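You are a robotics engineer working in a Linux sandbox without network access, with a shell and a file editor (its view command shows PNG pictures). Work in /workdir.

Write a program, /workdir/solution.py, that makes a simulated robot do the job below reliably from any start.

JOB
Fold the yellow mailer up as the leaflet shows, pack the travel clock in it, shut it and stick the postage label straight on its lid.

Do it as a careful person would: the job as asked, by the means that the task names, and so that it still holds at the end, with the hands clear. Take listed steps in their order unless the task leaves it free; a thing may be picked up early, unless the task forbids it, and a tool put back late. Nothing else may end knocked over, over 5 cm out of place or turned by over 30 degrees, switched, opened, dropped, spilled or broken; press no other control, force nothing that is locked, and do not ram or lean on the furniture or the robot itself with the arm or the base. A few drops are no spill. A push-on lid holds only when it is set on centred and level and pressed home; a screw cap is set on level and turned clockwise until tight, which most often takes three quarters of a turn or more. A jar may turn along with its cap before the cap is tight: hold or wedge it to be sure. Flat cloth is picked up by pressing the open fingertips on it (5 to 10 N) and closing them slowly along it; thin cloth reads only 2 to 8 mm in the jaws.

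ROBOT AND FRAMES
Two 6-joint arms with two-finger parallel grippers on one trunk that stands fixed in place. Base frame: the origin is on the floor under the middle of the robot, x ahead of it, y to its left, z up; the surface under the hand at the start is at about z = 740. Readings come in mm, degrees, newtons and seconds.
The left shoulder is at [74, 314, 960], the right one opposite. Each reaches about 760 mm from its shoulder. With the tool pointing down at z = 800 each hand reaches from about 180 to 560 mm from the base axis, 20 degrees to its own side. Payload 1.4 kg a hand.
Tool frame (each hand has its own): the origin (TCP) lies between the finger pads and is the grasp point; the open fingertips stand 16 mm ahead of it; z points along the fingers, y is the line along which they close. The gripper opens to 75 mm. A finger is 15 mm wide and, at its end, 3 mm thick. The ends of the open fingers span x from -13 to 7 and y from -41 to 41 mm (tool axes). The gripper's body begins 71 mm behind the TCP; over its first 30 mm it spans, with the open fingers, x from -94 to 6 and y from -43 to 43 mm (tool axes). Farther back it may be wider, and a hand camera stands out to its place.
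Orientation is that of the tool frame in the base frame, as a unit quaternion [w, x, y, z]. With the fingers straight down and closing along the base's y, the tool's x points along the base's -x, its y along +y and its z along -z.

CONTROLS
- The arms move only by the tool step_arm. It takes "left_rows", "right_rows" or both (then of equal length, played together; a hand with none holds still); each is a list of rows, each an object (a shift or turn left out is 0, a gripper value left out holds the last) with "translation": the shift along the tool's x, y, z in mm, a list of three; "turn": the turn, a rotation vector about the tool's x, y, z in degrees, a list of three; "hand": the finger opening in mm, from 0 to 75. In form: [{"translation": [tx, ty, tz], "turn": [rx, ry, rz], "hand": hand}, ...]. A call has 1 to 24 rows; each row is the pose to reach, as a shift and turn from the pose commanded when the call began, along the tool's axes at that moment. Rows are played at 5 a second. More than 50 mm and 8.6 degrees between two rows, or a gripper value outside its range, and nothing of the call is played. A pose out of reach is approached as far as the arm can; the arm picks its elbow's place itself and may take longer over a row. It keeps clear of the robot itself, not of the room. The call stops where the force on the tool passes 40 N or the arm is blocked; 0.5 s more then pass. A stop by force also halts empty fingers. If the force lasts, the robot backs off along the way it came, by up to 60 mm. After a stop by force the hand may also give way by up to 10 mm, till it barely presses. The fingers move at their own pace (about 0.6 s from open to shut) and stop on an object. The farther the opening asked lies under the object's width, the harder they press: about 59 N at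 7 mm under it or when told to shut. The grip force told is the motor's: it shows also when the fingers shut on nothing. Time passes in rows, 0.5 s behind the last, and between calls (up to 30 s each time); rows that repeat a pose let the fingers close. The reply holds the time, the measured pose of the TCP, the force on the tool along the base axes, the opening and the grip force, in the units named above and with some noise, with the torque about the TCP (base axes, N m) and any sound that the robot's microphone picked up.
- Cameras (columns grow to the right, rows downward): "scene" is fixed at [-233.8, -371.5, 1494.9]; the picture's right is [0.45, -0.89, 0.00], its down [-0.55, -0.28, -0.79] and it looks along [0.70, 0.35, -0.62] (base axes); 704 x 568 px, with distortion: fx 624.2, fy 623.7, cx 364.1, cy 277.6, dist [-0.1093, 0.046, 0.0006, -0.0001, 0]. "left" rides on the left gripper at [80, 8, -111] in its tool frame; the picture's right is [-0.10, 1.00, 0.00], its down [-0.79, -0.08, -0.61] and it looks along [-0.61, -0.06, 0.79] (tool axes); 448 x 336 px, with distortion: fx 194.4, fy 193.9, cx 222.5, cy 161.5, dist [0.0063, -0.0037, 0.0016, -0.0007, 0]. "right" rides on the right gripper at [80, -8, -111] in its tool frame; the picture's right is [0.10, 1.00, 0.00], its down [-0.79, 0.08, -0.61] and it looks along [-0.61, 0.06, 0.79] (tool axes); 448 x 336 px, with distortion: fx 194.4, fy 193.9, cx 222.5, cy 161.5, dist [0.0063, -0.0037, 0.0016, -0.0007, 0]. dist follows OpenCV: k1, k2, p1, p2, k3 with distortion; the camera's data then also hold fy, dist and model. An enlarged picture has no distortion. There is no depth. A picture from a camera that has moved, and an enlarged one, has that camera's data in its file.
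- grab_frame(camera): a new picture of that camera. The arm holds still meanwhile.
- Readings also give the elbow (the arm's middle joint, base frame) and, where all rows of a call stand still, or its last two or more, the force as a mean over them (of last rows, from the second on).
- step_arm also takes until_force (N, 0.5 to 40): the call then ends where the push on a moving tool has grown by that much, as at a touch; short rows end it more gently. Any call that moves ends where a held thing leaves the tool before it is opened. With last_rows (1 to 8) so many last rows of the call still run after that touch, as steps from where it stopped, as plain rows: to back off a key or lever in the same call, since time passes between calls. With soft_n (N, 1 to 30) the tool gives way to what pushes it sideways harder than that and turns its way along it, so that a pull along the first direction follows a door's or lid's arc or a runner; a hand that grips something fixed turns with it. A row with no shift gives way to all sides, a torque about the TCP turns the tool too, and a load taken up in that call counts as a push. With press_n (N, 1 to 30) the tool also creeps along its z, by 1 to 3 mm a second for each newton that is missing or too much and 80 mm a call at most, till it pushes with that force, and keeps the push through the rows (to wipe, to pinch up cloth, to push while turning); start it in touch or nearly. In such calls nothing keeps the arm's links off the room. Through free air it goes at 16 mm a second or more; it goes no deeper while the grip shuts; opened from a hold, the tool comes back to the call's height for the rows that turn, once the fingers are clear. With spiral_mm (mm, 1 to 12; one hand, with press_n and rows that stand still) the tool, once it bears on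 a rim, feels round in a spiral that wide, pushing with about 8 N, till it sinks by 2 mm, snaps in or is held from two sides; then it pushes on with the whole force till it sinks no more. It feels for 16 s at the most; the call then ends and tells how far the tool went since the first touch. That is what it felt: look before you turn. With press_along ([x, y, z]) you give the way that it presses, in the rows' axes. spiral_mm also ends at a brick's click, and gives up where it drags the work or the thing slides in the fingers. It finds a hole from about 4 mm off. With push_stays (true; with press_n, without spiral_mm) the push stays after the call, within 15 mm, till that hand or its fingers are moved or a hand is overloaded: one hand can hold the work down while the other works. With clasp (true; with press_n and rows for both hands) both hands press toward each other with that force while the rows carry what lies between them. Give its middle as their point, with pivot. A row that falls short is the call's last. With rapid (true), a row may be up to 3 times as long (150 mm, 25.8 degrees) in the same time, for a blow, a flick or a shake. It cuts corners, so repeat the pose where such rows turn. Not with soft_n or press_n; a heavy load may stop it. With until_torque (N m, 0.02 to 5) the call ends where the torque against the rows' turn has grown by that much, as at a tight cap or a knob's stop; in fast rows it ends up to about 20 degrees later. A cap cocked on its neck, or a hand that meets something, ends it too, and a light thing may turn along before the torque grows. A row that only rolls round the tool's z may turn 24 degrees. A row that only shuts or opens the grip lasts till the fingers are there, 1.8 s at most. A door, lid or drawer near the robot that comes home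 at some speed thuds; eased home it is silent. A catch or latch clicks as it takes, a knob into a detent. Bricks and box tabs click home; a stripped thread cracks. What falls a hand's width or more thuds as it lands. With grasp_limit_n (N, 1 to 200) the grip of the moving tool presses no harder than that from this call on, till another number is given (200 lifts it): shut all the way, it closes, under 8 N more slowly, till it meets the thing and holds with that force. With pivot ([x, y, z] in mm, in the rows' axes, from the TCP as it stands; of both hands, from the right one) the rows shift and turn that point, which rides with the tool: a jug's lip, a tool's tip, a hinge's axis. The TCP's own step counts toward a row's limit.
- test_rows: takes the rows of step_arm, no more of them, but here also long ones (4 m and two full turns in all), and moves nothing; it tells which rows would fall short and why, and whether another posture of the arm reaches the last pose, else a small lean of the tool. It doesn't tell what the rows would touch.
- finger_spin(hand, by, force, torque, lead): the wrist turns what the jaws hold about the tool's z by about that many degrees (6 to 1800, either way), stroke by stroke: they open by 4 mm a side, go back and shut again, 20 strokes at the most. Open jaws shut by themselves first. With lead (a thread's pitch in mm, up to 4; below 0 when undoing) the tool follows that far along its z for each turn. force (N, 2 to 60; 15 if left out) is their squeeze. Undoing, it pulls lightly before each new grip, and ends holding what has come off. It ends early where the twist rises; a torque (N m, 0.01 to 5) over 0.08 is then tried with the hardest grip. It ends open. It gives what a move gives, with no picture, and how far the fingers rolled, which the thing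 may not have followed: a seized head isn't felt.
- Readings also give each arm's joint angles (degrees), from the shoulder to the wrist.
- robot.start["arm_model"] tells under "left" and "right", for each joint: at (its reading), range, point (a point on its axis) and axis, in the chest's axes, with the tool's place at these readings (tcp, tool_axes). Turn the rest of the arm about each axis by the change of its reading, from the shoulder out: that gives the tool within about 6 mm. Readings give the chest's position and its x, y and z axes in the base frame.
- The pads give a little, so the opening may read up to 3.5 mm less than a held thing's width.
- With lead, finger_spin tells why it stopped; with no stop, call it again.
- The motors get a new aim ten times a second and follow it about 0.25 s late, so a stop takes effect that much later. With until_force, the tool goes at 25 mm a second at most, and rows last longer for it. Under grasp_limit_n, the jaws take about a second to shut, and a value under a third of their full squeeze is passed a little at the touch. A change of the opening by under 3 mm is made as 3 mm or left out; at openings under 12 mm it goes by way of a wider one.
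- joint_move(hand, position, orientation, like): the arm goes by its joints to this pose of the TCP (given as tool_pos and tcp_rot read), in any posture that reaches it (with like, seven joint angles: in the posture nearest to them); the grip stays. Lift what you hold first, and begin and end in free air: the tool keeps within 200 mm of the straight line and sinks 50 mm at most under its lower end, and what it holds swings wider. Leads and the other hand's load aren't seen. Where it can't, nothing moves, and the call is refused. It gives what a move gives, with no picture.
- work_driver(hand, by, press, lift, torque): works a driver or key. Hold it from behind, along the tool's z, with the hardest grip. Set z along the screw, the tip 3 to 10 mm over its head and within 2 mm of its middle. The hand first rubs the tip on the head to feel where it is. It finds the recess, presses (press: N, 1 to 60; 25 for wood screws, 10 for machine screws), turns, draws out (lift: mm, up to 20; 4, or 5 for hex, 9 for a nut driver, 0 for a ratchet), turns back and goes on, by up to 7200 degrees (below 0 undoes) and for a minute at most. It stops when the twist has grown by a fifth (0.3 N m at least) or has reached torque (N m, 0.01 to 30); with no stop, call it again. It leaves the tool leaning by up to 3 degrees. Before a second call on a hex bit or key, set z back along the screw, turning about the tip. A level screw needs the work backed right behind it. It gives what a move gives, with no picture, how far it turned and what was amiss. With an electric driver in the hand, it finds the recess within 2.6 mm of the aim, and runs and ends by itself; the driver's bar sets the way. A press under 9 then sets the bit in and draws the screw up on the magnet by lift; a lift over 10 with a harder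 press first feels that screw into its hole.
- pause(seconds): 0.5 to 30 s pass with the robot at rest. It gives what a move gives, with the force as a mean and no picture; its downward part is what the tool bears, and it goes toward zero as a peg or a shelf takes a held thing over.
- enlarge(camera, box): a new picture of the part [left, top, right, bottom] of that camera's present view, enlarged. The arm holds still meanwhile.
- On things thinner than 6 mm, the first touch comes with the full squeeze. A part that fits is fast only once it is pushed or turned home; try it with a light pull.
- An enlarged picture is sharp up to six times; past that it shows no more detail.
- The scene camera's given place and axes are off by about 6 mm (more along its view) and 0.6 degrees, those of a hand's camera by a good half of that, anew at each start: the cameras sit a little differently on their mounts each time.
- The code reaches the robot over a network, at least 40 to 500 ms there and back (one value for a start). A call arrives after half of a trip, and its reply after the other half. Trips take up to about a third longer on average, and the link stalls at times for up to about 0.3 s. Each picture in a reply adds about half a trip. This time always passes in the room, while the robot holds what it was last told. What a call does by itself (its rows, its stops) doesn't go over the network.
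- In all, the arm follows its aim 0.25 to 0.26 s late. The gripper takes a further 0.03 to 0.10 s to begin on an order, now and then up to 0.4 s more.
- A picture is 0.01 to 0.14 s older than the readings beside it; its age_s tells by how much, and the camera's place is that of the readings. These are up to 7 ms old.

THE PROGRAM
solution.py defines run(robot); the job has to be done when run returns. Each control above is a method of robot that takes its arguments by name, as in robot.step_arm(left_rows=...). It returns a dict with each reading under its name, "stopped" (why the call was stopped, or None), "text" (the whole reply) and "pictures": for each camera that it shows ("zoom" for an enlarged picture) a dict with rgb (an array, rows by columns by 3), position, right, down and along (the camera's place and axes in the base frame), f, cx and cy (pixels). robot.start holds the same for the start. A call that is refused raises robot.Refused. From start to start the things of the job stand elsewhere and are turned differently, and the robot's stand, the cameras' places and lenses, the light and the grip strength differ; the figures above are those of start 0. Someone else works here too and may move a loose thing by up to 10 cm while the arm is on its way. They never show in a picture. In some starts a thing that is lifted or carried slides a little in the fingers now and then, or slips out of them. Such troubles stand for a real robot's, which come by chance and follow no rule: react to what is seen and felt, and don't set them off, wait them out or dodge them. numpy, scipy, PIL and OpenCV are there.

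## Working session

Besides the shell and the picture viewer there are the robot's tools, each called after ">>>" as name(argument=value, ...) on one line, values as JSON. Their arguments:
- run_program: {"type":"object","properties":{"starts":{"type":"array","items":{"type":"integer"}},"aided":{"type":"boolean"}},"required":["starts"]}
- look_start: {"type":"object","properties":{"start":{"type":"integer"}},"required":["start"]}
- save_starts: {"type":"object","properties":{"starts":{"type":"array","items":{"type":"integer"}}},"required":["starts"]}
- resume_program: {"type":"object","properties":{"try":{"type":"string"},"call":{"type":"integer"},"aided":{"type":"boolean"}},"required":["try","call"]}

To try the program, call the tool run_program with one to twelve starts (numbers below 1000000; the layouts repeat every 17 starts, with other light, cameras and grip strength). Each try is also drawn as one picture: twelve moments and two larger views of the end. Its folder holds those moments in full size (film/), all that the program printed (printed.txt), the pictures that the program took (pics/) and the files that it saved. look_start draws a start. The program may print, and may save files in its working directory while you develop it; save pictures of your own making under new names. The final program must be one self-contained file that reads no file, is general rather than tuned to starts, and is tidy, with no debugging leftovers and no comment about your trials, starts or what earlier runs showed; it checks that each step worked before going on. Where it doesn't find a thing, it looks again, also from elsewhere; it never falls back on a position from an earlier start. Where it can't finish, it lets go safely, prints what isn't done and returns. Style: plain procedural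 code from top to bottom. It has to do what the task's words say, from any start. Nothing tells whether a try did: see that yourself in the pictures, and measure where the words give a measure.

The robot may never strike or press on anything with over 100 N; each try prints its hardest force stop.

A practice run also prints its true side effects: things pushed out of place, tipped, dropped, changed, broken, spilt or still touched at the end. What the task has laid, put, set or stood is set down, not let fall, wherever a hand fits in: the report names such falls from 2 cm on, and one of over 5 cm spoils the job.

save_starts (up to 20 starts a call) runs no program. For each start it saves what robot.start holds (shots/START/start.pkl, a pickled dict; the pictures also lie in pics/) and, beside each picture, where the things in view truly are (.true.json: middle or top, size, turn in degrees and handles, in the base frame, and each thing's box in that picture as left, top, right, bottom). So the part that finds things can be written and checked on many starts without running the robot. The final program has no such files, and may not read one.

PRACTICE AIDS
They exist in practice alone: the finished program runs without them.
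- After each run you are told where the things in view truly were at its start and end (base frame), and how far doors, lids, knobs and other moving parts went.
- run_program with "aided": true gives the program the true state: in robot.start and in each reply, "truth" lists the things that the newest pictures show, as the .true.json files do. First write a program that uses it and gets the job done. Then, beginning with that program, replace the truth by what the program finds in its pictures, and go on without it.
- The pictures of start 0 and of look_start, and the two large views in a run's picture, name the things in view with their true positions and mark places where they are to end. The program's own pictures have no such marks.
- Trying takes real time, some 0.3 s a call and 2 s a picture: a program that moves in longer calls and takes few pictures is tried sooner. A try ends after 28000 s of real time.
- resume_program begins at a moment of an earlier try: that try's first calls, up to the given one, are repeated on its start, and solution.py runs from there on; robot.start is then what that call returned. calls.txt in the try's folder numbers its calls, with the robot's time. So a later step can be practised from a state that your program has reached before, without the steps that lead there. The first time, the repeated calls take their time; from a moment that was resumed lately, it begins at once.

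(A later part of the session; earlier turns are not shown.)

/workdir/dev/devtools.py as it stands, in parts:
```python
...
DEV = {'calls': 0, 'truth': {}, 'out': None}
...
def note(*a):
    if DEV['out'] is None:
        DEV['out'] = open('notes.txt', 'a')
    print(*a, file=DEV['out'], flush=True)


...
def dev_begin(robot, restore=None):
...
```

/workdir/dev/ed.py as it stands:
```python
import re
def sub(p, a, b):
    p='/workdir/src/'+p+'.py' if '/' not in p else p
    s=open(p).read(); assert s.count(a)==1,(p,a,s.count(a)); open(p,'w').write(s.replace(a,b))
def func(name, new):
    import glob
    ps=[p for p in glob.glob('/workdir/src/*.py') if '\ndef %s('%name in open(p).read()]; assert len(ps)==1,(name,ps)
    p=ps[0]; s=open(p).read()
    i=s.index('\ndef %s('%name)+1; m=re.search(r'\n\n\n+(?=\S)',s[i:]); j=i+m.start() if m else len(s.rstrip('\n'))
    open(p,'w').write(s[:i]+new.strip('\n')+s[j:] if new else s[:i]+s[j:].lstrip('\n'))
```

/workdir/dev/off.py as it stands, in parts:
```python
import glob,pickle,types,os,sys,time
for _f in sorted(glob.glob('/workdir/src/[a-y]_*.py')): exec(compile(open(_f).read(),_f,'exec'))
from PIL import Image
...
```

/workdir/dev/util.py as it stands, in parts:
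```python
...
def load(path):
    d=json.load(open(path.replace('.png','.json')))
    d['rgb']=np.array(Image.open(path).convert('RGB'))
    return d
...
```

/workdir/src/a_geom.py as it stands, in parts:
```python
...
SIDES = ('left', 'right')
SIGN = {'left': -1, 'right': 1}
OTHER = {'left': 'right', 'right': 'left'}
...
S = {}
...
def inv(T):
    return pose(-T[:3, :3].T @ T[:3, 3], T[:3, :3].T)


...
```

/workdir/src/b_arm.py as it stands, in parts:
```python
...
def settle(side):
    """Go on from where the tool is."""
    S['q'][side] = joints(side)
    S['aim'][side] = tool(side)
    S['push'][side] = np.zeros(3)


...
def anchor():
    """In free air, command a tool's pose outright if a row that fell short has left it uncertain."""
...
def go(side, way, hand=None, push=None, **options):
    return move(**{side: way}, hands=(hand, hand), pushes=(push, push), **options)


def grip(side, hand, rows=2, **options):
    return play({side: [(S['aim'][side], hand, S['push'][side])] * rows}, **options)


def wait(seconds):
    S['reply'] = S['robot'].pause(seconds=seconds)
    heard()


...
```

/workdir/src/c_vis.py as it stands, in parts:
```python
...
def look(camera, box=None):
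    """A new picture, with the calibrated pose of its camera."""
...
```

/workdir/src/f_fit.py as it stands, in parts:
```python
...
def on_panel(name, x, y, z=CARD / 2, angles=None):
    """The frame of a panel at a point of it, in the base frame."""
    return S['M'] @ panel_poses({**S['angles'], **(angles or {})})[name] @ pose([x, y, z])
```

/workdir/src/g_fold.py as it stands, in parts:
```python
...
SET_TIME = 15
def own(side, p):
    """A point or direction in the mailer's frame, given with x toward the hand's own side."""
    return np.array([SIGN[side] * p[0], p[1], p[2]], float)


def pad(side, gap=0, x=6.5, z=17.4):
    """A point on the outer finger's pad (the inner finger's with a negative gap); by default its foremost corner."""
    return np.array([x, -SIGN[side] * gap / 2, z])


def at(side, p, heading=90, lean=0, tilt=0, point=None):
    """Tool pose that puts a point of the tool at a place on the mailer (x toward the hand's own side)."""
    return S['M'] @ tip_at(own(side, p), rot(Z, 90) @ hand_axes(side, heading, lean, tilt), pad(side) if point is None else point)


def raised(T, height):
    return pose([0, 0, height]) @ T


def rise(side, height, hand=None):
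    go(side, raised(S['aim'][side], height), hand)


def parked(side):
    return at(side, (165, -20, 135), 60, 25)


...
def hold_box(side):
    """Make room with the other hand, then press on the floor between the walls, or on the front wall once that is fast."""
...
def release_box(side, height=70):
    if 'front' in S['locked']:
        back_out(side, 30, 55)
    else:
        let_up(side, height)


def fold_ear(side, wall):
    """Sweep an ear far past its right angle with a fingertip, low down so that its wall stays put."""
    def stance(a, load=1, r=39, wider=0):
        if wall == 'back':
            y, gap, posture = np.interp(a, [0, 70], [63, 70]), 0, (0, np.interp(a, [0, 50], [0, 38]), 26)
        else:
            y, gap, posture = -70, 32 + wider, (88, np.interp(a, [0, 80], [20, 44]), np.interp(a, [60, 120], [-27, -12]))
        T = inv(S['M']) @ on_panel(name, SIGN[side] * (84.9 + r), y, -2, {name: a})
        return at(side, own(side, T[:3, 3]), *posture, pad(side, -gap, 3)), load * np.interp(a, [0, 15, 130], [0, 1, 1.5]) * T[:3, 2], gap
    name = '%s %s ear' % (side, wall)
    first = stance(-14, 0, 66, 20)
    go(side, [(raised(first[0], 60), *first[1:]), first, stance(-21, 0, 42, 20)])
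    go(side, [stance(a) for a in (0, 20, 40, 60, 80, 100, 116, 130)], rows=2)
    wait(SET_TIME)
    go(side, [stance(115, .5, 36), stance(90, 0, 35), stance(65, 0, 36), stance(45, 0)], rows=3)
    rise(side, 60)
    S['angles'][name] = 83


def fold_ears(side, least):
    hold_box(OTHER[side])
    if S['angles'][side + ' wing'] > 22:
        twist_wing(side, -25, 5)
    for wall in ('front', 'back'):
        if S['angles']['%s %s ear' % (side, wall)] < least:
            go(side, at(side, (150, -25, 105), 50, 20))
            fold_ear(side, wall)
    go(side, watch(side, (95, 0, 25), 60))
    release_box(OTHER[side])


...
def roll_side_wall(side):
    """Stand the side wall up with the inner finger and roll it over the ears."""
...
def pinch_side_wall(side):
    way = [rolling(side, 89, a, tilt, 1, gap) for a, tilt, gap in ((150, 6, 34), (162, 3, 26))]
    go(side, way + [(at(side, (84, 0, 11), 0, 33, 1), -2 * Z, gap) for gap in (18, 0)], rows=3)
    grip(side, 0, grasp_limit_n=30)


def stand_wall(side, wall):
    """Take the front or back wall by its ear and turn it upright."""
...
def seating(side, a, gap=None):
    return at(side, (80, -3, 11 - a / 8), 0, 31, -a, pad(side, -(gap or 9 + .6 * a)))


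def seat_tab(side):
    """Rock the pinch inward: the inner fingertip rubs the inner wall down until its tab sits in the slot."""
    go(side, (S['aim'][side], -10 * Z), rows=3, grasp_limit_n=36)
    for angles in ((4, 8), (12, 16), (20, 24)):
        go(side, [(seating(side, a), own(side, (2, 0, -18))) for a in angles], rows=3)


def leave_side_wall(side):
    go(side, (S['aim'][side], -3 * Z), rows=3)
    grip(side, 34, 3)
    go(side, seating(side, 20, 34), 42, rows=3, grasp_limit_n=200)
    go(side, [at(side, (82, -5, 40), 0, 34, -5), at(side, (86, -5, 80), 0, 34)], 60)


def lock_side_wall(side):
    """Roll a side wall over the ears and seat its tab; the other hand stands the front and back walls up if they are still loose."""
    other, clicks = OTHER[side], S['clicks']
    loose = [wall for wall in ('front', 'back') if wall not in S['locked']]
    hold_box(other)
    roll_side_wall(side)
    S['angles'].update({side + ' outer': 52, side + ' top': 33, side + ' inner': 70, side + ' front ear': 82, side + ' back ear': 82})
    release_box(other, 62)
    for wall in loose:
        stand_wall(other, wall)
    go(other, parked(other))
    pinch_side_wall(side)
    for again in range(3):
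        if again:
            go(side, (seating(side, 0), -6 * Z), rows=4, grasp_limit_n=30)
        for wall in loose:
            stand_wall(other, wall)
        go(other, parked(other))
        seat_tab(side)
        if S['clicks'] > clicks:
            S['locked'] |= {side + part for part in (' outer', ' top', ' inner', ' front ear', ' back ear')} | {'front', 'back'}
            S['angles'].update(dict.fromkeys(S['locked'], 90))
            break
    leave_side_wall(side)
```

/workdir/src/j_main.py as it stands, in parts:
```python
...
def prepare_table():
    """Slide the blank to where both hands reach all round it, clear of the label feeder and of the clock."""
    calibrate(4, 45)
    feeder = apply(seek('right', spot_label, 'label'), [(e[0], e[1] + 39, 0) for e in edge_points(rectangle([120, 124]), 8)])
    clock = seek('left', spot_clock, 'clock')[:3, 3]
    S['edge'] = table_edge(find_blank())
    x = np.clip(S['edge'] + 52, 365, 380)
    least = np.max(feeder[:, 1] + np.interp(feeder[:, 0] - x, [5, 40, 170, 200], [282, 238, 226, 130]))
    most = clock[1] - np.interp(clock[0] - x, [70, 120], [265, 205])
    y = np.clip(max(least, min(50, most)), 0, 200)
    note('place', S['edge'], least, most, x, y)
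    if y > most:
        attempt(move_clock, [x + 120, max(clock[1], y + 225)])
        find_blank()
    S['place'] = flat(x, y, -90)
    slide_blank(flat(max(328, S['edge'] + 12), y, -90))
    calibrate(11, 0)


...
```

```bash
cd /workdir && ./seg 84 8 170 247 140 | grep -vE "^#[0-9]+ \| *$" | cut -c1-135
```

```text
#170 L(-114 -43 128) e(0 0 1) f(0 1 -1) o74.8 R(113 -43 130) e(0 1 4) f(-1 1 -2) o75.1 | 
 fit 0.93 s0.000 d(-1 -3 0.4)
== inspect 172 
#173 L(-159 -22 110) e(1 3 0) f(0 0 0) o74.8 R(114 -41 130) e(0 1 4) f(-1 1 -2) o75.1 | 
#174 R(47 -13 11) e(2 -1 0) f(0 0 0) o24.1 | 
#175 R(50 -16 -1) e(5 -4 -4) f(0 0 -19) o24.1 | 
#176 L(-89 55 98) e(1 2 2) f(0 0 0) o35.7 | 
#177 L(-89 55 98) e(1 2 2) f(0 0 0) o2.0 | lw=47 
#178 L(-93 71 96) e(1 -3 3) f(0 0 -1) o2.0 | lw=-24 !lshort=-3
#179 L(-93 66 98) e(3 1 3) f(0 0 0) o2.0 | B=78 lw=5 
#180 L(-95 65 96) e(1 0 1) f(0 0 0) o30.2 | 
#181 L(-143 61 109) e(1 0 -1) f(0 0 1) o30.2 | 
#182 L(-152 -26 105) e(-2 -1 0) f(0 0 0) o30.2 | 
#183 L(-126 -52 23) e(1 -1 -1) f(0 -1 2) o52.2 | 
#184 L(-70 -33 19) e(-4 -22 -11) f(2 1 1) o32.2 R(52 -14 -1) e(7 -2 -4) f(-1 0 -20) o24.1 M 395 51 741 y-91 t0 | F=94 lfe=8 
#186 L(-120 -26 27) e(-2 -7 -5) f(0 0 1) o32.2 M 398 51 741 y-93 t0 | F=84 
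#187 L(-118 -17 92) e(1 1 0) f(0 -1 1) o32.2 | F=80 
#188 L(-149 -24 106) e(1 1 1) f(0 0 -1) o32.2 | 
#189 L(-123 68 11) e(0 0 2) f(0 0 -1) o0.0 | 
#190 L(-59 25 28) e(3 5 4) f(1 1 0) o0.0 | B=74 lbe=127 
#192 L(-113 27 20) e(1 0 0) f(0 0 0) o0.0 | lbe=75 
#193 L(-114 26 81) e(0 0 1) f(0 1 -1) o0.0 | 
#194 L(-147 -30 128) e(1 1 1) f(0 0 0) o0.0 | 
#195 R(46 -9 74) e(1 3 1) f(0 0 -1) o24.1 | 
== fold_ears left 195 
#196 L(-114 -44 127) e(0 0 0) f(0 0 0) o75.1 R(115 -43 127) e(1 0 0) f(0 0 0) o75.1 | 
 fit 0.97 s0.000 d(2 5 -2.9) F=80/80 B=76/74 lfe=7/8 lbe=76/75 lw=0/5
== inspect 198 
#199 L(-159 -24 111) e(1 1 1) f(0 0 0) o75.1 | 
#200 R(46 -14 11) e(1 -2 0) f(-1 0 -1) o24.1 | 
#201 R(51 -18 -2) e(6 -6 -5) f(0 0 -19) o24.1 | 
#202 L(-150 -23 105) e(0 2 0) f(0 0 0) o75.1 | 
#203 L(-127 -47 28) e(0 2 1) f(0 -1 1) o51.9 | 
#204 L(-63 -11 25) e(2 -4 -1) f(0 -1 0) o31.9 | F=76 B=76 lfe=141 
#206 L(-119 -16 29) e(0 -1 0) f(0 1 -1) o31.9 | lfe=84 lbe=67 
#207 L(-117 -15 91) e(1 0 1) f(1 1 -1) o31.9 | 
#208 L(-147 -30 128) e(1 0 1) f(0 0 -1) o31.9 | 
#209 R(46 -11 75) e(1 1 2) f(0 0 -1) o24.1 | 
== fold_ears left 209 
#210 L(-115 -44 126) e(-1 -1 0) f(0 0 0) o75.1 R(114 -44 128) e(1 0 2) f(0 0 -1) o75.1 | 
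 fit 0.97 s0.000 d(-1 -2 0.1) F=76/75 lfe=83/84 lbe=64/67
== inspect 212 
#213 L(-114 -42 126) e(-1 -1 0) f(0 0 0) o75.1 R(160 -26 111) e(0 -1 1) f(0 0 -1) o75.1 | 
#214 L(-44 -13 11) e(1 -1 0) f(0 1 0) o24.4 | 
#215 L(-47 -18 0) e(-2 -6 -3) f(0 0 -19) o24.4 | 
#216 R(150 -25 106) e(0 0 1) f(0 0 -1) o75.1 | 
#217 R(128 -50 26) e(1 0 0) f(0 0 -1) o51.9 | 
#218 R(65 -14 27) e(-1 -6 -1) f(-1 0 0) o31.9 | rfe=141 
#220 R(119 -17 31) e(0 -1 0) f(0 0 -1) o31.9 | F=74 rfe=84 
#221 R(116 -14 91) e(-2 3 0) f(2 -2 3) o31.9 | 
#222 R(150 -25 105) e(0 0 0) f(0 0 0) o31.9 | 
#223 R(120 68 8) e(-3 0 -1) f(0 0 0) o0.0 | !rfeeder=1
#224 R(58 26 29) e(-3 4 4) f(-1 1 0) o0.0 | B=71 rbe=136 
#226 R(114 28 21) e(0 1 0) f(0 0 1) o0.0 | rbe=81 
#227 R(114 30 84) e(0 2 3) f(-1 1 -1) o0.0 | 
#228 R(148 -30 129) e(0 1 2) f(0 0 -1) o0.0 | 
#229 L(-43 -11 74) e(2 1 1) f(0 0 0) o24.4 | 
== fold_ears right 229 
#230 L(-113 -44 127) e(0 0 0) f(0 0 0) o75.1 R(114 -43 127) e(0 0 0) f(0 0 0) o75.1 | 
 fit 0.97 s0.000 d(-1 0 0.2) rfe=84/84 rbe=82/81
== inspect 232 
#233 L(-158 -24 112) e(2 1 2) f(0 0 -1) o75.1 | 
#234 R(46 -13 12) e(1 -1 1) f(0 0 -1) o24.4 | 
#235 R(50 -18 -2) e(5 -6 -5) f(0 0 -19) o24.4 | 
#236 L(-151 -23 107) e(-1 2 2) f(0 0 -1) o75.1 | 
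#237 L(-123 69 9) e(0 1 2) f(0 0 -1) o0.0 | 
#238 L(-60 27 29) e(2 4 2) f(0 0 1) o0.0 | lbe=136 
#240 L(-113 30 23) e(1 0 1) f(0 0 0) o0.0 | lbe=81 
#241 L(-114 31 82) e(0 1 0) f(-1 -1 1) o0.0 | 
#242 L(-149 -30 128) e(-1 1 1) f(0 0 -1) o0.0 | 
#243 R(46 -11 75) e(1 1 2) f(-1 0 -1) o24.4 | 
== fold_ears left 243 
#244 L(-114 -44 127) e(-1 0 0) f(0 0 -1) o75.1 R(113 -43 129) e(0 1 2) f(0 1 -1) o74.8 | 
 fit 0.97 s0.000 d(0 0 -0.1) lbe=81/81 lw=-1/5
== inspect 246 
#247 L(-158 -25 111) e(2 0 1) f(0 0 0) o75.1 | 
```

```bash
cd /workdir && python3 - <<'E'
import sys; sys.path.insert(0,'dev')
from ed import *
func('fold_ear','''
def fold_ear(side, wall):
    """Sweep an ear far past its right angle with a fingertip, low down so that its wall stays put."""
    def stance(a, load=1, r=39, wider=0):
        if wall == 'back':
            gap, breaking, posture = 0, 1, (0, np.interp(a, [0, 50], [0, 38]), np.interp(r, [42, 62], [26, 16]))
        else:
            gap, breaking, posture = 32 + wider, 2.6, (88, np.interp(a, [0, 80], [20, 44]), np.interp(a, [60, 120], [-27, -12]))
        T = inv(S['M']) @ on_panel(name, SIGN[side] * (84.9 + r), np.interp(a, [0, 70], [64, 70]) * way, -2, {name: a})
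        force = load * np.interp(a, [0, 12, 30, 60, 130], [0, breaking, breaking, 1.2, 1.5])
        return at(side, own(side, T[:3, 3]), *posture, pad(side, -gap, 3)), force * T[:3, 2], gap
    name, way = '%s %s ear' % (side, wall), 1 if wall == 'back' else -1
    first = stance(-14, 0, 63, 20)
    go(side, [(raised(first[0], 60), *first[1:]), first, stance(-21, 0, 42, 20)])
    go(side, [stance(a) for a in (0, 12, 25, 40, 60, 80, 100, 116, 130)], rows=2)
    wait(SET_TIME)
    go(side, [stance(115, .5, 36), stance(90, 0, 35), stance(65, 0, 36), stance(45, 0)], rows=3)
    rise(side, 60)
    S['angles'][name] = 83
''')
sub('g_fold',"""    for wall in ('front', 'back'):
        if S['angles']['%s %s ear' % (side, wall)] < least:
            go(side, at(side, (150, -25, 105), 50, 20))
            fold_ear(side, wall)
""","""    for wall in ('front', 'back') if S['angles'][side + ' front ear'] < least else ('back',):
        go(side, at(side, (150, -25, 105), 50, 20))
        fold_ear(side, wall)
""")
sub('j_main',"[5, 40, 170, 200], [282, 238, 226, 130]","[5, 40, 205, 235], [282, 238, 232, 130]")
E
./seg 84 15 331 356 230; grep -n -A3 -E "^ *34[01]\b" runs/084_start15/calls.txt | cut -c1-200 | head
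```

```text
#331 L(-78 -48 69) e(-1 3 0) f(0 0 0) o29.6 | 
#332 L(-163 -17 136) e(2 3 1) f(0 0 0) o29.6 | 
#333 R(79 3 13) e(-5 3 2) f(0 0 -2) o8.4 M 398 88 744 y-91 t2 | ro=90 rt=72 ri=108 
#334 | 
== pinch_side_wall right 334 
#335 | 
#336 R(80 2 10) e(-4 2 -1) f(1 -1 -9) o8.8 M 397 87 744 y-91 t1 | 
#337 R(80 -2 8) e(-6 1 -3) f(3 -1 -16) o10.4 M 397 87 741 y-91 t0 | L=-1 rt=79 ri=101 
#338 R(80 -3 9) e(-9 0 -3) f(3 0 -16) o14.8 M 398 89 742 y-92 t1 | rt=92 ri=89 heard: click
#339 R(80 -3 8) e(-11 0 -5) f(3 1 -16) o19.2 M 399 91 741 y-93 t0 | L=-5 rt=94 ri=87 
== seat_tab right 339 
#340 R(79 0 14) e(-11 3 2) f(2 1 -3) o19.2 M 399 91 743 y-92 t1 | 
#341 R(63 6 26) e(-28 9 13) f(4 3 -6) o33.6 M 413 112 741 y-91 t0 | L=0 rt=91 right hand out of reach, approached as far as the arm can: row 1 (row 1: the arm can't take that pose from this posture; short by 0.0 mm and 8.0 degrees
#342 L(-164 -17 136) e(0 0 1) f(0 0 -1) o29.6 | 
#343 R(62 5 26) e(-1 -1 0) f(5 -4 3) o33.6 M 411 107 741 y-91 t0 | 
#344 L(-173 -22 173) e(-1 1 0) f(0 0 0) o29.6 | 
#345 R(61 -7 67) e(4 0 5) f(6 -4 2) o33.6 | 
#346 | 
#347 R(78 -15 175) e(21 -9 3) f(7 -5 2) o33.6 | 
#348 L(-243 -99 226) e(-1 3 -1) f(0 -1 1) o75.2 | 
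#349 R(319 -110 192) e(17 -20 -35) f(11 -9 24) o74.4 | 
#351 L(-116 -43 125) e(-2 0 -1) f(0 -1 1) o75.2 R(115 -43 130) e(2 0 3) f(-1 1 -2) o74.4 | 
 fit 0.97 s0.000 d(-27 12 -0.5) ro=90/89 rt=90/91 ri=90/88 rfe=90/89 rbe=90/89 rw=-4/1
== inspect 353 
#354 L(-164 -17 134) e(1 3 -1) f(0 -1 1) o75.2 R(163 -16 136) e(-2 4 1) f(0 0 0) o74.4 | 
#355 L(-243 -100 169) e(-1 1 -2) f(0 -1 2) o75.2 | 
340:340 707.9 s step_arm
341:341 710.1 s step_arm
342-342 712.0 s step_arm
343-343 714.0 s step_arm
344-344 715.2 s step_arm
```

```bash
cd /workdir && grep "^#341" runs/084_start15/notes.txt; python3 - <<'E'
import pickle,numpy as np
np.set_printoptions(suppress=True,precision=1,linewidth=200)
for r,n in (('084_start15',339),('084_start15',334),('084_start14',325),('084_start13',373),('082_start6',306),('082_start5',321),('084_start16',333),('084_start16',294),('084_start11',275)):
    S=pickle.load(open('/workdir/runs/%s/cp_%d.pkl'%(r,n),'rb'))[0]
    s='left' if n<300 else 'right'
    print(r,n,S['M'][:2,3],S['reply'][s+'_joint angles'],S['q'][s],S['cal'][s][:6])
print(S['model']['right']['low'],S['model']['right']['high'])
E
```

```text
#341 t710 R(63 6 26) e(-28 9 13) f(4 3 -6) o33.6  M 413 112 741 y-91 t0 | L=0 rt=91  right hand out of reach, approached as far as the arm can: row 1 (row 1: the arm can't take that pose from this posture; short by 0.0 mm and 8.0 degrees)
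084_start15 339 [390.7  78.1] [51.7, 53.7, 0.0, 78.0, 42.9, 122.7, 54.5] [ 52.3  53.7  78.3  44.3 126.1  51.6] [ 0.3 -0.8  1.5  1.7  1.6 -5. ]
084_start15 334 [390.7  78.1] [46.6, 38.0, 0.0, 106.8, 8.2, 111.1, 48.8] [ 46.6  37.7 107.5   8.6 111.1  48.8] [ 0.3 -0.8  1.5  1.7  1.6 -5. ]
084_start14 325 [386.3  74.6] [52.6, 51.7, 0.0, 80.4, 40.4, 126.4, 49.9] [ 53.4  52.7  80.1  42.5 129.9  48.3] [-0.3 -0.1  0.4  1.6 -2.  -3.2]
084_start13 373 [394.   63.2] [49.6, 52.4, 0.0, 79.5, 43.0, 124.3, 48.9] [ 50.1  53.2  80.2  45.  126.1  47.6] [ 0.9 -1.   0.6 -0.1  2.3 -1.6]
082_start6 306 [379.3 149.5] [57.8, 66.1, 0.0, 52.1, 59.3, 123.2, 52.9] [ 58.3  66.9  52.5  61.2 125.   51.2] [ 0.2 -0.8  0.8  0.4  2.9 -0.9]
082_start5 321 [391.1 107.7] [53.5, 59.1, 0.0, 64.9, 49.1, 126.8, 44.8] [ 54.3  60.2  65.7  51.1 129.9  43.5] [ 0.1 -1.2  1.3 -0.4 -2.   1.1]
084_start16 333 [389.6  23.2] [46.9, 45.6, 0.0, 93.4, 31.7, 124.7, 39.7] [ 47.6  46.4  93.7  33.8 127.8  37.6] [ 0.3 -1.6  1.9  0.3  0.5  3. ]
084_start16 294 [388.4  31.8] [42.7, 36.6, 0.0, 111.6, 16.1, 123.6, 36.2] [ 44.2  36.7 111.5  16.6 128.5  32.7] [-1.  -0.8  1.3  3.4 -1.9 -1.9]
084_start11 275 [388.2  50.2] [37.9, 35.4, 0.0, 114.6, 17.5, 120.5, 35.7] [ 39.4  36.2 114.4  20.1 125.2  31.8] [ 0.6 -1.1  1.1 -3.   1.6 -2.5]
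[-145.  -85.   17.  -85.    5. -115.] [170. 115. 172.  85. 175. 115.]
```

```bash
cd /workdir && grep -ho "(row [0-9]*: [^;]*; short by [0-9.]* mm and [0-9.]* deg" runs/0[4-8]*/notes.txt | sed -E 's/\(row [0-9]*: //; s/short by.*//' | sort | uniq -c; grep -H "can't take that pose" runs/0[4-8]*/notes.txt | sed 's/  */ /g; s/out of reach.*posture;//; s/.notes.txt//' | cut -c1-190 | tail -12
```

```text
     14 joint 3 at its end (1 is at the shoulder); 
      8 joint 4 at its end (1 is at the shoulder); 
      2 joint 5 at its end (1 is at the shoulder); 
      4 the arm can't take that pose from this posture; 
     55 the arm would meet the other arm; 
    142 the arm would meet the robot's body; 
runs/069_start9:#115 t174 L(-114 114 14) e(-10 -36 3) f(1 4 -1) o40.0 R(38 147 0) e(3 -1 -3) f(0 0 -20) o69.7 | !lshort=-67 left hand  short by 24.0 mm and 4.0 degrees)
runs/069_start9:STOPPED None row 4 (row 4: the arm can't take that pose from this posture; short by 24.0 mm and 4.0 degrees)
runs/079_start12:#283 t582 L(-65 8 21) e(26 11 8) f(-5 3 -6) o29.5 M 395 13 741 y-92 t0 | F=88 lt=75 li=104 left hand  short by 0.0 mm and 8.0 degrees)
runs/084_start15:#341 t710 R(63 6 26) e(-28 9 13) f(4 3 -6) o33.6 M 413 112 741 y-91 t0 | L=0 rt=91 right hand  short by 0.0 mm and 8.0 degrees)
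```

```bash
cd /workdir && cat > dev/x.py <<'E'
def run(robot):
    dev_begin(robot,[('084_start15','339'),('084_start11','275')])
    DEV['point'] = {s: pad(s) for s in SIDES}; DEV['step']=1
    if DEV['calls']==339:
        side='right'
        def test(tag,**row):
            r=S['robot'].test_rows(right_rows=[row]); note(tag,row,r['text'][:300])
        for h in (0,34,60): test('loaded',hand=h)
        go(side, (S['aim'][side], -3 * Z), rows=3)
        note(S['reply']['right_joint angles'], [l for l in S['reply']['text'].split('\n') if 'right joints' in l])
        for h in (0,20,34,60): test('unloaded',hand=h)
        for t in ([2,0,0],[-2,0,0],[0,2,0],[0,-2,0],[0,0,2],[0,0,-2]): test('turn',hand=34,turn=t)
        test('shift',hand=34,translation=[0,0,-1])
        try: grip(side,34,3)
        except Halted: pass
        note(S['reply']['right_joint angles'])
        return
    side='left'
    go(side, (seating(side, 0), -8 * Z), rows=4, grasp_limit_n=30)
    seat_tab(side)
    wait(3)
    leave_side_wall(side)
    wait(10); go(side,parked(side)); look(side)
E
./mk x
```

```text
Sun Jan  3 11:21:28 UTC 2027
```

>>> resume_program(try="084_start15", call=339, aided=true)

```text
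start 15: the program ran to its end; ended at 710 s after 16 calls; force stops 0; side effects: none; picture: runs/085_start15/film.png
truly, at the start (base frame, mm): yellow mailer middle [339.0, 125.0, 741.0], turned -121.0 degrees; travel clock middle [338.0, 460.0, 752.0], turned 149.0 degrees; yellow mailer inside top [342.0, 123.0, 743.0], turned -121.0 degrees; postage label middle [422.0, -227.0, 815.0], turned -74.0 degrees; yellow mailer left front ear middle [330.0, 255.0, 741.0], turned to -0.0 degrees (shut 90.0, open 0.0); yellow mailer front wall middle [274.0, 163.0, 741.0], turned to 0.0 degrees (shut 90.0, open 0.0); yellow mailer right inner wall middle [254.0, -18.0, 741.0], turned to 0.0 degrees (shut 90.0, open 0.0); yellow mailer left outer wall middle [396.0, 222.0, 741.0], turned to -0.0 degrees (shut 90.0, open 0.0); yellow mailer right wall top middle [267.0, 5.0, 741.0], turned to 0.0 degrees (shut 90.0, open 0.0); yellow mailer left wall top middle [410.0, 245.0, 741.0], turned to -0.0 degrees (shut 90.0, open 0.0); yellow mailer left inner wall middle [424.0, 268.0, 741.0], turned to 0.0 degrees (shut 90.0, open 0.0); yellow mailer right outer wall middle [281.0, 28.0, 741.0], turned to -0.0 degrees (shut 90.0, open 0.0); yellow mailer right back ear middle [348.0, -5.0, 741.0], turned to 0.0 degrees (shut 90.0, open 0.0); yellow mailer right front ear middle [220.0, 71.0, 741.0], turned to -0.0 degrees (shut 90.0, open 0.0); yellow mailer right lid wing middle [420.0, -33.0, 741.0], turned to 0.0 degrees (shut 90.0, open 0.0); yellow mailer left back ear middle [457.0, 179.0, 741.0], turned to 0.0 degrees (shut 90.0, open 0.0)
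truly, at the end (base frame, mm): yellow mailer middle [407.0, 102.0, 741.0], turned -92.0 degrees; travel clock middle [338.0, 460.0, 752.0], turned 149.0 degrees; yellow mailer inside top [411.0, 102.0, 743.0], turned -92.0 degrees; postage label middle [422.0, -228.0, 815.0], turned -74.0 degrees; yellow mailer right outer wall middle [404.0, 13.0, 766.0], turned to 89.4 degrees (shut 90.0, open 0.0); yellow mailer right wall top middle [404.0, 17.0, 789.0], turned to 91.3 degrees (shut 90.0, open 0.0); yellow mailer right inner wall middle [404.0, 21.0, 766.0], turned to 87.9 degrees (shut 90.0, open 0.0); yellow mailer right front ear middle [375.0, 18.0, 764.0], turned to 89.4 degrees (shut 90.0, open 0.0); yellow mailer right back ear middle [434.0, 16.0, 765.0], turned to 89.4 degrees (shut 90.0, open 0.0); yellow mailer right lid wing middle [456.0, 6.0, 841.0], turned to 0.8 degrees (shut 90.0, open 0.0); yellow mailer front wall middle [356.0, 104.0, 765.0], turned to 90.8 degrees (shut 90.0, open 0.0); yellow mailer left lid wing middle [462.0, 194.0, 841.0], turned to 2.0 degrees (shut 90.0, open 0.0); yellow mailer back wall middle [459.0, 100.0, 766.0], turned to 89.1 degrees (shut 90.0, open 0.0); yellow mailer left wall top middle [410.0, 187.0, 790.0], turned to 78.1 degrees (shut 90.0, open 0.0); yellow mailer lid middle [460.0, 100.0, 839.0], turned to 0.1 degrees (shut 90.0, open 0.0); yellow mailer left outer wall middle [410.0, 190.0, 766.0], turned to 89.5 degrees (shut 90.0, open 0.0)
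truly, parts that move: yellow mailer left front ear turns from 90 (shut) to 0 (open) degrees: -0 at the start, -1.6 to 139.4 on the way, 89.4 at the end; yellow mailer front wall turns from 90 (shut) to 0 (open) degrees: 0 at the start, 0 to 135.1 on the way, 90.8 at the end; yellow mailer right inner wall turns from 90 (shut) to 0 (open) degrees: 0 at the start, 0 to 107.9 on the way, 87.9 at the end; yellow mailer left outer wall turns from 90 (shut) to 0 (open) degrees: -0 at the start, -0 to 91.9 on the way, 89.5 at the end; yellow mailer right wall top turns from 90 (shut) to 0 (open) degrees: 0 at the start, 0 to 98.9 on the way, 91.3 at the end; yellow mailer left wall top turns from 90 (shut) to 0 (open) degrees: -0 at the start, -0.1 to 80.8 on the way, 78.1 at the end; yellow mailer left inner wall turns from 90 (shut) to 0 (open) degrees: 0 at the start, 0 to 119.4 on the way, 100.9 at the end; yellow mailer right outer wall turns from 90 (shut) to 0 (open) degrees: -0 at the start, -0 to 90.6 on the way, 89.4 at the end
```

>>> resume_program(try="084_start11", call=275, aided=true)

```text
start 11: the program ran to its end; ended at 596 s after 13 calls; force stops 0; side effects: none; picture: runs/086_start11/film.png
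truly, at the start (base frame, mm): yellow mailer middle [457.0, 163.0, 741.0], turned -62.0 degrees; travel clock middle [508.0, 414.0, 752.0], turned 157.0 degrees; yellow mailer inside top [461.0, 165.0, 743.0], turned -62.0 degrees; postage label middle [538.0, -241.0, 815.0], turned -106.0 degrees; letter box door of flat 8 middle [342.0, -496.0, 1007.0], turned to 0.0 degrees (shut 0.0, open 88.0); letter box lock of flat 8 middle [242.0, -510.0, 990.0], turned to 0.0 degrees (shut 0.0, open 90.0); letter flap of flat 8 middle [342.0, -496.0, 1040.0], turned to -0.0 degrees (shut 0.0, open 80.0); letter box lock of flat 7 middle [512.0, -510.0, 990.0], turned to 0.0 degrees (shut 0.0, open 90.0); letter box door of flat 7 middle [612.0, -496.0, 1007.0], turned to 0.0 degrees (shut 0.0, open 88.0); letter flap of flat 7 middle [612.0, -496.0, 1040.0], turned to -0.0 degrees (shut 0.0, open 80.0); label feeder middle [577.0, -252.0, 777.0], turned -106.0 degrees; yellow mailer left inner wall middle [378.0, 309.0, 741.0], turned to 0.0 degrees (shut 90.0, open 0.0); letter box door of flat 5 middle [612.0, -496.0, 1132.0], turned to 0.0 degrees (shut 0.0, open 88.0); yellow mailer left wall top middle [390.0, 286.0, 741.0], turned to -0.0 degrees (shut 90.0, open 0.0); yellow mailer left outer wall middle [403.0, 262.0, 741.0], turned to -0.0 degrees (shut 90.0, open 0.0); yellow mailer left front ear middle [341.0, 221.0, 741.0], turned to -0.0 degrees (shut 90.0, open 0.0)
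truly, at the end (base frame, mm): yellow mailer middle [383.0, 43.0, 741.0], turned -90.0 degrees; travel clock middle [508.0, 414.0, 752.0], turned 157.0 degrees; yellow mailer inside top [387.0, 43.0, 743.0], turned -90.0 degrees; postage label middle [538.0, -241.0, 815.0], turned -106.0 degrees; yellow mailer right lid wing middle [438.0, -51.0, 841.0], turned to 1.4 degrees (shut 90.0, open 0.0); yellow mailer left lid wing middle [436.0, 137.0, 841.0], turned to 2.7 degrees (shut 90.0, open 0.0); yellow mailer left wall top middle [383.0, 128.0, 790.0], turned to 87.4 degrees (shut 90.0, open 0.0); yellow mailer right front ear middle [354.0, -45.0, 765.0], turned to 83.4 degrees (shut 90.0, open 0.0); yellow mailer right inner wall middle [384.0, -123.0, 742.0], turned to 0.1 degrees (shut 90.0, open 0.0); yellow mailer right wall top middle [384.0, -97.0, 742.0], turned to 0.2 degrees (shut 90.0, open 0.0); yellow mailer right back ear middle [414.0, -45.0, 765.0], turned to 81.6 degrees (shut 90.0, open 0.0); yellow mailer left outer wall middle [383.0, 132.0, 766.0], turned to 89.4 degrees (shut 90.0, open 0.0); yellow mailer right outer wall middle [384.0, -70.0, 742.0], turned to 0.4 degrees (shut 90.0, open 0.0); yellow mailer left inner wall middle [383.0, 124.0, 767.0], turned to 91.8 degrees (shut 90.0, open 0.0); yellow mailer tuck flap middle [440.0, 43.0, 910.0], turned to 0.2 degrees (shut 90.0, open 0.0); yellow mailer lid middle [438.0, 43.0, 839.0], turned to -0.7 degrees (shut 90.0, open 0.0)
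truly, parts that move: letter box door of flat 8 turns from 0 (shut) to 88 (open) degrees: 0 at the start, 0 to 0 on the way, 0 at the end; letter box lock of flat 8 turns from 0 (shut) to 90 (open) degrees: 0 at the start, 0 to 0 on the way, 0 at the end; letter flap of flat 8 turns from 0 (shut) to 80 (open) degrees: -0 at the start, -0 to -0 on the way, -0 at the end; letter box lock of flat 7 turns from 0 (shut) to 90 (open) degrees: 0 at the start, 0 to 0 on the way, 0 at the end; letter box door of flat 7 turns from 0 (shut) to 88 (open) degrees: 0 at the start, 0 to 0 on the way, 0 at the end; letter flap of flat 7 turns from 0 (shut) to 80 (open) degrees: -0 at the start, -0 to -0 on the way, -0 at the end; yellow mailer left inner wall turns from 90 (shut) to 0 (open) degrees: 0 at the start, 0 to 121.1 on the way, 91.8 at the end; letter box door of flat 5 turns from 0 (shut) to 88 (open) degrees: 0 at the start, 0 to 0 on the way, 0 at the end
```

```bash
cd /workdir; cat runs/085_*/notes.txt runs/086_*/notes.txt | sed 's/  */ /g' | cut -c1-260
```

```text
loaded {'hand': 0} every row is in reach
loaded {'hand': 34} every row is in reach
loaded {'hand': 60} every row is in reach
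#343 t708 L(-163 -17 136) e(2 3 1) f(0 0 0) o29.6 R(79 0 14) e(-12 3 2) f(2 1 -3) o19.2 M 399 91 743 y-92 t1 | F=91 B=89 L=-4 lo=90 lt=78 lw=2 ro=90 rt=93 ri=87 rfe=90 rbe=90 
[51.7, 53.3, 0.0, 77.5, 43.4, 123.5, 53.9] ["right joints allow a turn about the tool's z of: [60.0, -180.0]"]
unloaded {'hand': 0} every row is in reach
unloaded {'hand': 20} every row is in reach
unloaded {'hand': 34} every row is in reach
unloaded {'hand': 60} every row is in reach
turn {'hand': 34, 'turn': [2, 0, 0]} every row is in reach
turn {'hand': 34, 'turn': [-2, 0, 0]} every row is in reach
turn {'hand': 34, 'turn': [0, 2, 0]} every row is in reach
turn {'hand': 34, 'turn': [0, -2, 0]} every row is in reach
turn {'hand': 34, 'turn': [0, 0, 2]} every row is in reach
turn {'hand': 34, 'turn': [0, 0, -2]} every row is in reach
shift {'hand': 34, 'translation': [0, 0, -1]} every row is in reach
#355 t710 R(72 3 21) e(-19 6 9) f(3 2 -5) o33.6 M 407 102 741 y-92 t0 | L=0 ro=89 rt=91 right hand out of reach, approached as far as the arm can: row 1 (row 1: the arm can't take that pose from this posture; short by 0.0 mm and 5.0 degrees)
[51.6, 52.2, 0.0, 77.3, 43.0, 122.7, 54.6]
#276 t567 L(-82 -1 8) e(2 2 -3) f(-1 -2 -3) o8.9 R(166 -19 134) e(1 1 -1) f(0 0 1) o21.9 M 377 44 742 y-90 t1 | F=87 B=88 lo=90 lt=82 li=99 lfe=89 lbe=89 lw=4 rfe=84 rw=1 
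#277 t568 L(-83 -2 7) e(2 1 -4) f(-1 -2 -5) o8.6 M 376 44 742 y-91 t0 | 
#278 t570 L(-84 -4 7) e(2 -1 -4) f(-3 -1 -14) o9.7 M 376 44 741 y-91 t0 | lt=84 li=97 lw=3 
#279 t572 L(-74 0 6) e(15 3 -5) f(-5 0 -13) o11.9 M 383 33 741 y-89 t0 | L=-1 lt=87 li=94 rbe=82 
#280 t574 L(-65 2 6) e(25 5 -6) f(-6 1 -14) o15.9 M 385 23 741 y-88 t0 | lt=92 li=89 
== seat_tab left 280 
#281 t578 | 
#282 t579 L(-62 9 15) e(29 12 2) f(-5 1 -2) o15.9 M 388 21 746 y-90 t2 | 
#283 t580 L(-82 0 12) e(9 3 -1) f(-1 0 -2) o33.8 M 384 36 741 y-89 t0 | lt=88 li=91 
#284 t581 L(-95 -1 13) e(1 2 -2) f(0 -1 2) o41.9 M 383 44 741 y-90 t0 | 
#285 t583 L(-88 -6 77) e(-2 -1 -3) f(0 -1 2) o59.7 M 383 43 741 y-90 t0 | 
#286 t594 | 
#287 t596 L(-166 -19 135) e(-1 1 0) f(0 0 0) o59.7 | 
```

```bash
cd /workdir && python3 - <<'E'
import sys; sys.path.insert(0,'dev')
from ed import *
func('seating','')
func('leave_side_wall','')
func('seat_tab','''
def seat_tab(side):
    """Rock the pinch inward and back: the inner fingertip rubs the inner wall down until its tab sits in the slot."""
    def stance(a):
        return at(side, (80, -3, 11 - a / 8), 0, 31, -a, pad(side, -9 - .6 * a))
    go(side, (S['aim'][side], -10 * Z), rows=3, grasp_limit_n=36)
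    for angles in ((4, 8), (12, 16), (20, 24)):
        go(side, [(stance(a), own(side, (2, 0, -18))) for a in angles], rows=3)
    go(side, [(stance(10), -14 * Z), (stance(0), -6 * Z)], rows=3, grasp_limit_n=30)
''')
func('lock_side_wall','''
def lock_side_wall(side):
    """Roll a side wall over the ears and seat its tab; the other hand stands the front and back walls up if they are still loose."""
    def stand_walls():
        for wall in loose:
            stand_wall(other, wall)
        go(other, parked(other))
    other, clicks = OTHER[side], S['clicks']
    loose = [wall for wall in ('front', 'back') if wall not in S['locked']]
    hold_box(other)
    roll_side_wall(side)
    S['angles'].update({side + ' outer': 52, side + ' top': 33, side + ' inner': 70, side + ' front ear': 82, side + ' back ear': 82})
    release_box(other, 62)
    try:
        stand_walls()
        pinch_side_wall(side)
        for _ in range(3):
            stand_walls()
            seat_tab(side)
            if S['clicks'] > clicks:
                break
        if loose:
            seat_tab(side)
    finally:
        if S['clicks'] > clicks:
            S['locked'] |= {side + part for part in (' outer', ' top', ' inner', ' front ear', ' back ear')} | {'front', 'back'}
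            S['angles'].update(dict.fromkeys(S['locked'], 90))
    go(side, S['aim'][side], 34, rows=4, grasp_limit_n=200)
    go(side, [at(side, (84, -5, 40), 0, 34, -5), at(side, (86, -5, 80), 0, 34)], 54)
''')
sub('j_main',"""            except Halted:
                settle(side)
    anchor()
""","""            except Halted:
                settle(side)
        if way in ('up', 'away'):
            anchor()
""")
E
./dry t 2>&1 | grep -E "slab|hands|short|table|Error|line|seconds"; ./seg 84 13 1 62 150 | grep -vE "^#[0-9]+ [LR]\([-0-9 ]+\) e\(-?[0-9] -?[0-9] -?[0-9]\)[^!]*$" | sed 's/head pan.*//' | head -20; cat src/e_cal.py | sed -n 60,123p
```

```text
close_sides:117 turn_ears_in:97 perform:37 attempt:28 fold_ears:279 twist_wing:199 !l:lw=-4 !lshort=-2
seconds 672.2
#32 | 
found [311.59 60.89] -61.1
sights [(4, 2), (4, 2)]
cal 22 115 [300.47 65.85 740. ] -58.003068503495776 [-0.4 -0.22 0.82 2.42 -1.2 2.87] [ 0.49 -0.67 -0.1 -0.29 2.26 -1.79]
== calibrate 62 


def find_blank():
    for heading in (40, 10, 70):
        move(lookout('left', heading), lookout('right', heading), hands=(75, 75))
        for side in SIDES:
            learn_lag(side)
        views = [look(side) for side in SIDES]
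        rough = search_blank(views)
        for view in views:
            fit = fit_blank(view, rough) if rough is not None else None
            if fit:
                T = view['pose'] @ fit[0]
                S['M'] = flat(T[0, 3], T[1, 3], yaw_of(T))
                note('found', S['M'][:2, 3], round(yaw_of(T), 1))
                return views
    raise Failed('the flat mailer was not found')


def tour(side, count, height):
    """Look at the flat blank from several postures of one arm. Gives the pictures and sightings of the fingertips."""
    views, tips = [], []
    middle = flat(*np.clip(S['M'][:2, 3], [345, 20], [385, 130]), -90) @ inv(S['M'])
    for x, y, z, *posture in [(100, 0, 100, 45, 28, 0), (80, 0, 50, 0, 30, 15), (60, 40, 55, 25, 0, 0), (45, 20, 40, 90, 34, 0),
                              (40, 0, 60, 90, 34, 25), (45, 120, 50, 90, 35, 0), (90, 100, 60, 5, 20, 20), (150, 10, 55, 0, 5, 10),
                              (130, 0, 45, 75, 30, -10), (70, 40, 95, 90, 50, 0), (30, 30, 70, 90, 32, -35)][:count]:
        go(side, middle @ at(side, (x, y, z + height), *posture), hold=1)
        learn_lag(side)
        views.append(look(side))
        if len(tips) < 2:
            tips += filter(None, [sight_fingertips(side)])
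    go(side, lookout(side))
    return views, tips


def sight_blank(view):
    """The arm's readings for a picture, the blank's pose before its camera and the weights of that pose; or None."""
    fit = fit_blank({**view, 'pose': eye(view['name'], view['read'])}, S['M'])
    for tilt in ((5, 0), (-5, 0), (0, 5), (0, -5)):
        fit = fit or fit_blank({**view, 'pose': view['pose'] @ twist([0, 0, 0, *tilt, 0])}, S['M'])
    slack = np.diag([.4, .4, .3, .08, .08, .08]) ** 2
    return fit and (view['read'], fit[0], np.linalg.cholesky(np.linalg.inv(fit[1] + slack)).T)


def calibrate(count, height):
    """Calibrate both arms on the flat blank. The resting hand watches that the blank stays where it is meanwhile."""
    for _ in range(4):
        find_blank()
        views, tips, still = {}, {}, True
        for side in SIDES:
            before = look(OTHER[side])
            views[side], tips[side] = tour(side, count, height)
            after = look(OTHER[side])
            changed = (yellow_mask(before) != yellow_mask(after)) & (hand_mask(before) + hand_mask(after) == 0)
            still = still and cv2.erode(np.uint8(changed), np.ones((3, 3))).sum() < .02 * yellow_mask(before).sum()
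        for _ in range(2 * still):
            sights = {side: list(filter(None, map(sight_blank, views[side]))) for side in SIDES}
            note('sights', [(len(sights[side]), len(tips[side])) for side in SIDES])
            fit_calibration(sights, tips)
            if all(len(sights[side]) >= .75 * count and tips[side] for side in SIDES):
                return
    raise Failed('the arms could not be calibrated')
```

```bash
cd /workdir && cp -r src src_bak5 && grep -nE "\b(note|heard|keep|planned|fitted|print|DEV)\b" src/*.py | cut -c1-150; cat > fin <<'E'
#!/usr/bin/env python3
"""build the final solution.py"""
import glob,re,os,ast
os.chdir('/workdir')
s=open('src/_head.txt').read()+'\n\n\n'.join(open(f).read().strip('\n') for f in sorted(glob.glob('src/[a-y]_*.py')))+'\n'
s=re.sub(r'(?m)^ *(note|heard|keep|planned|fitted)\(.*\)\n','',s)
ast.parse(s); assert not re.search(r'\b(note|heard|keep|planned|fitted|open)\(',s)
open('solution.py','w').write(s)
print(len(s.split('\n')),'lines; longest',max(map(len,s.split('\n'))))
E
chmod +x fin; cat > src/_head.txt <<'E'
"""Fold the yellow mailer, pack the travel clock in it, shut it and stick the postage label on its lid.

Both arms are first calibrated on the flat blank. After each step a model of the mailer is fitted to the hand cameras'
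pictures, and a step that did not take is done again. Lengths are in mm, angles in degrees, forces in newtons.
"""
E
./fin; python3 -m pyflakes solution.py 2>&1 | head; ./mk f
```

```text
src/b_arm.py:165:        heard()
src/b_arm.py:175:    heard()
src/b_arm.py:204:        planned(goal)
src/b_arm.py:247:    heard()
src/c_vis.py:56:    keep(view)
src/e_cal.py:55:    note('cal', round(fit.cost), len(fit.fun), S['M'][:3, 3], yaw_of(S['M']), S['cal']['left'][:6], S['cal']['right'][:6])
src/e_cal.py:74:                note('found', S['M'][:2, 3], round(yaw_of(T), 1))
src/e_cal.py:117:            note('sights', [(len(sights[side]), len(tips[side])) for side in SIDES])
src/f_fit.py:170:    """The share of the mailer's yellow that lies outside its fitted shape."""
src/f_fit.py:195:        fitted(results[-1][0], stray_share(views), inv(M) @ S['M'])
src/i_things.py:213:    note('   label', None if L is None else untwist(inv(near) @ L))
src/i_things.py:228:                note('   hanging', untwist(inv(tool('right') @ inv(label_grip(np.eye(4), skew, -6, -27))) @ L))
src/j_main.py:72:    note('place', S['edge'], least, most, x, y)
src/j_main.py:181:        print('The mailer is folded, packed, shut and labelled.')
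src/j_main.py:183:        print('Stopped: %s. Not done: %s.' % (trouble, ', '.join(name for _, name in steps)))
1861 lines; longest 144
python3.13: No module named pyflakes
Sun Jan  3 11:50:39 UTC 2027
```

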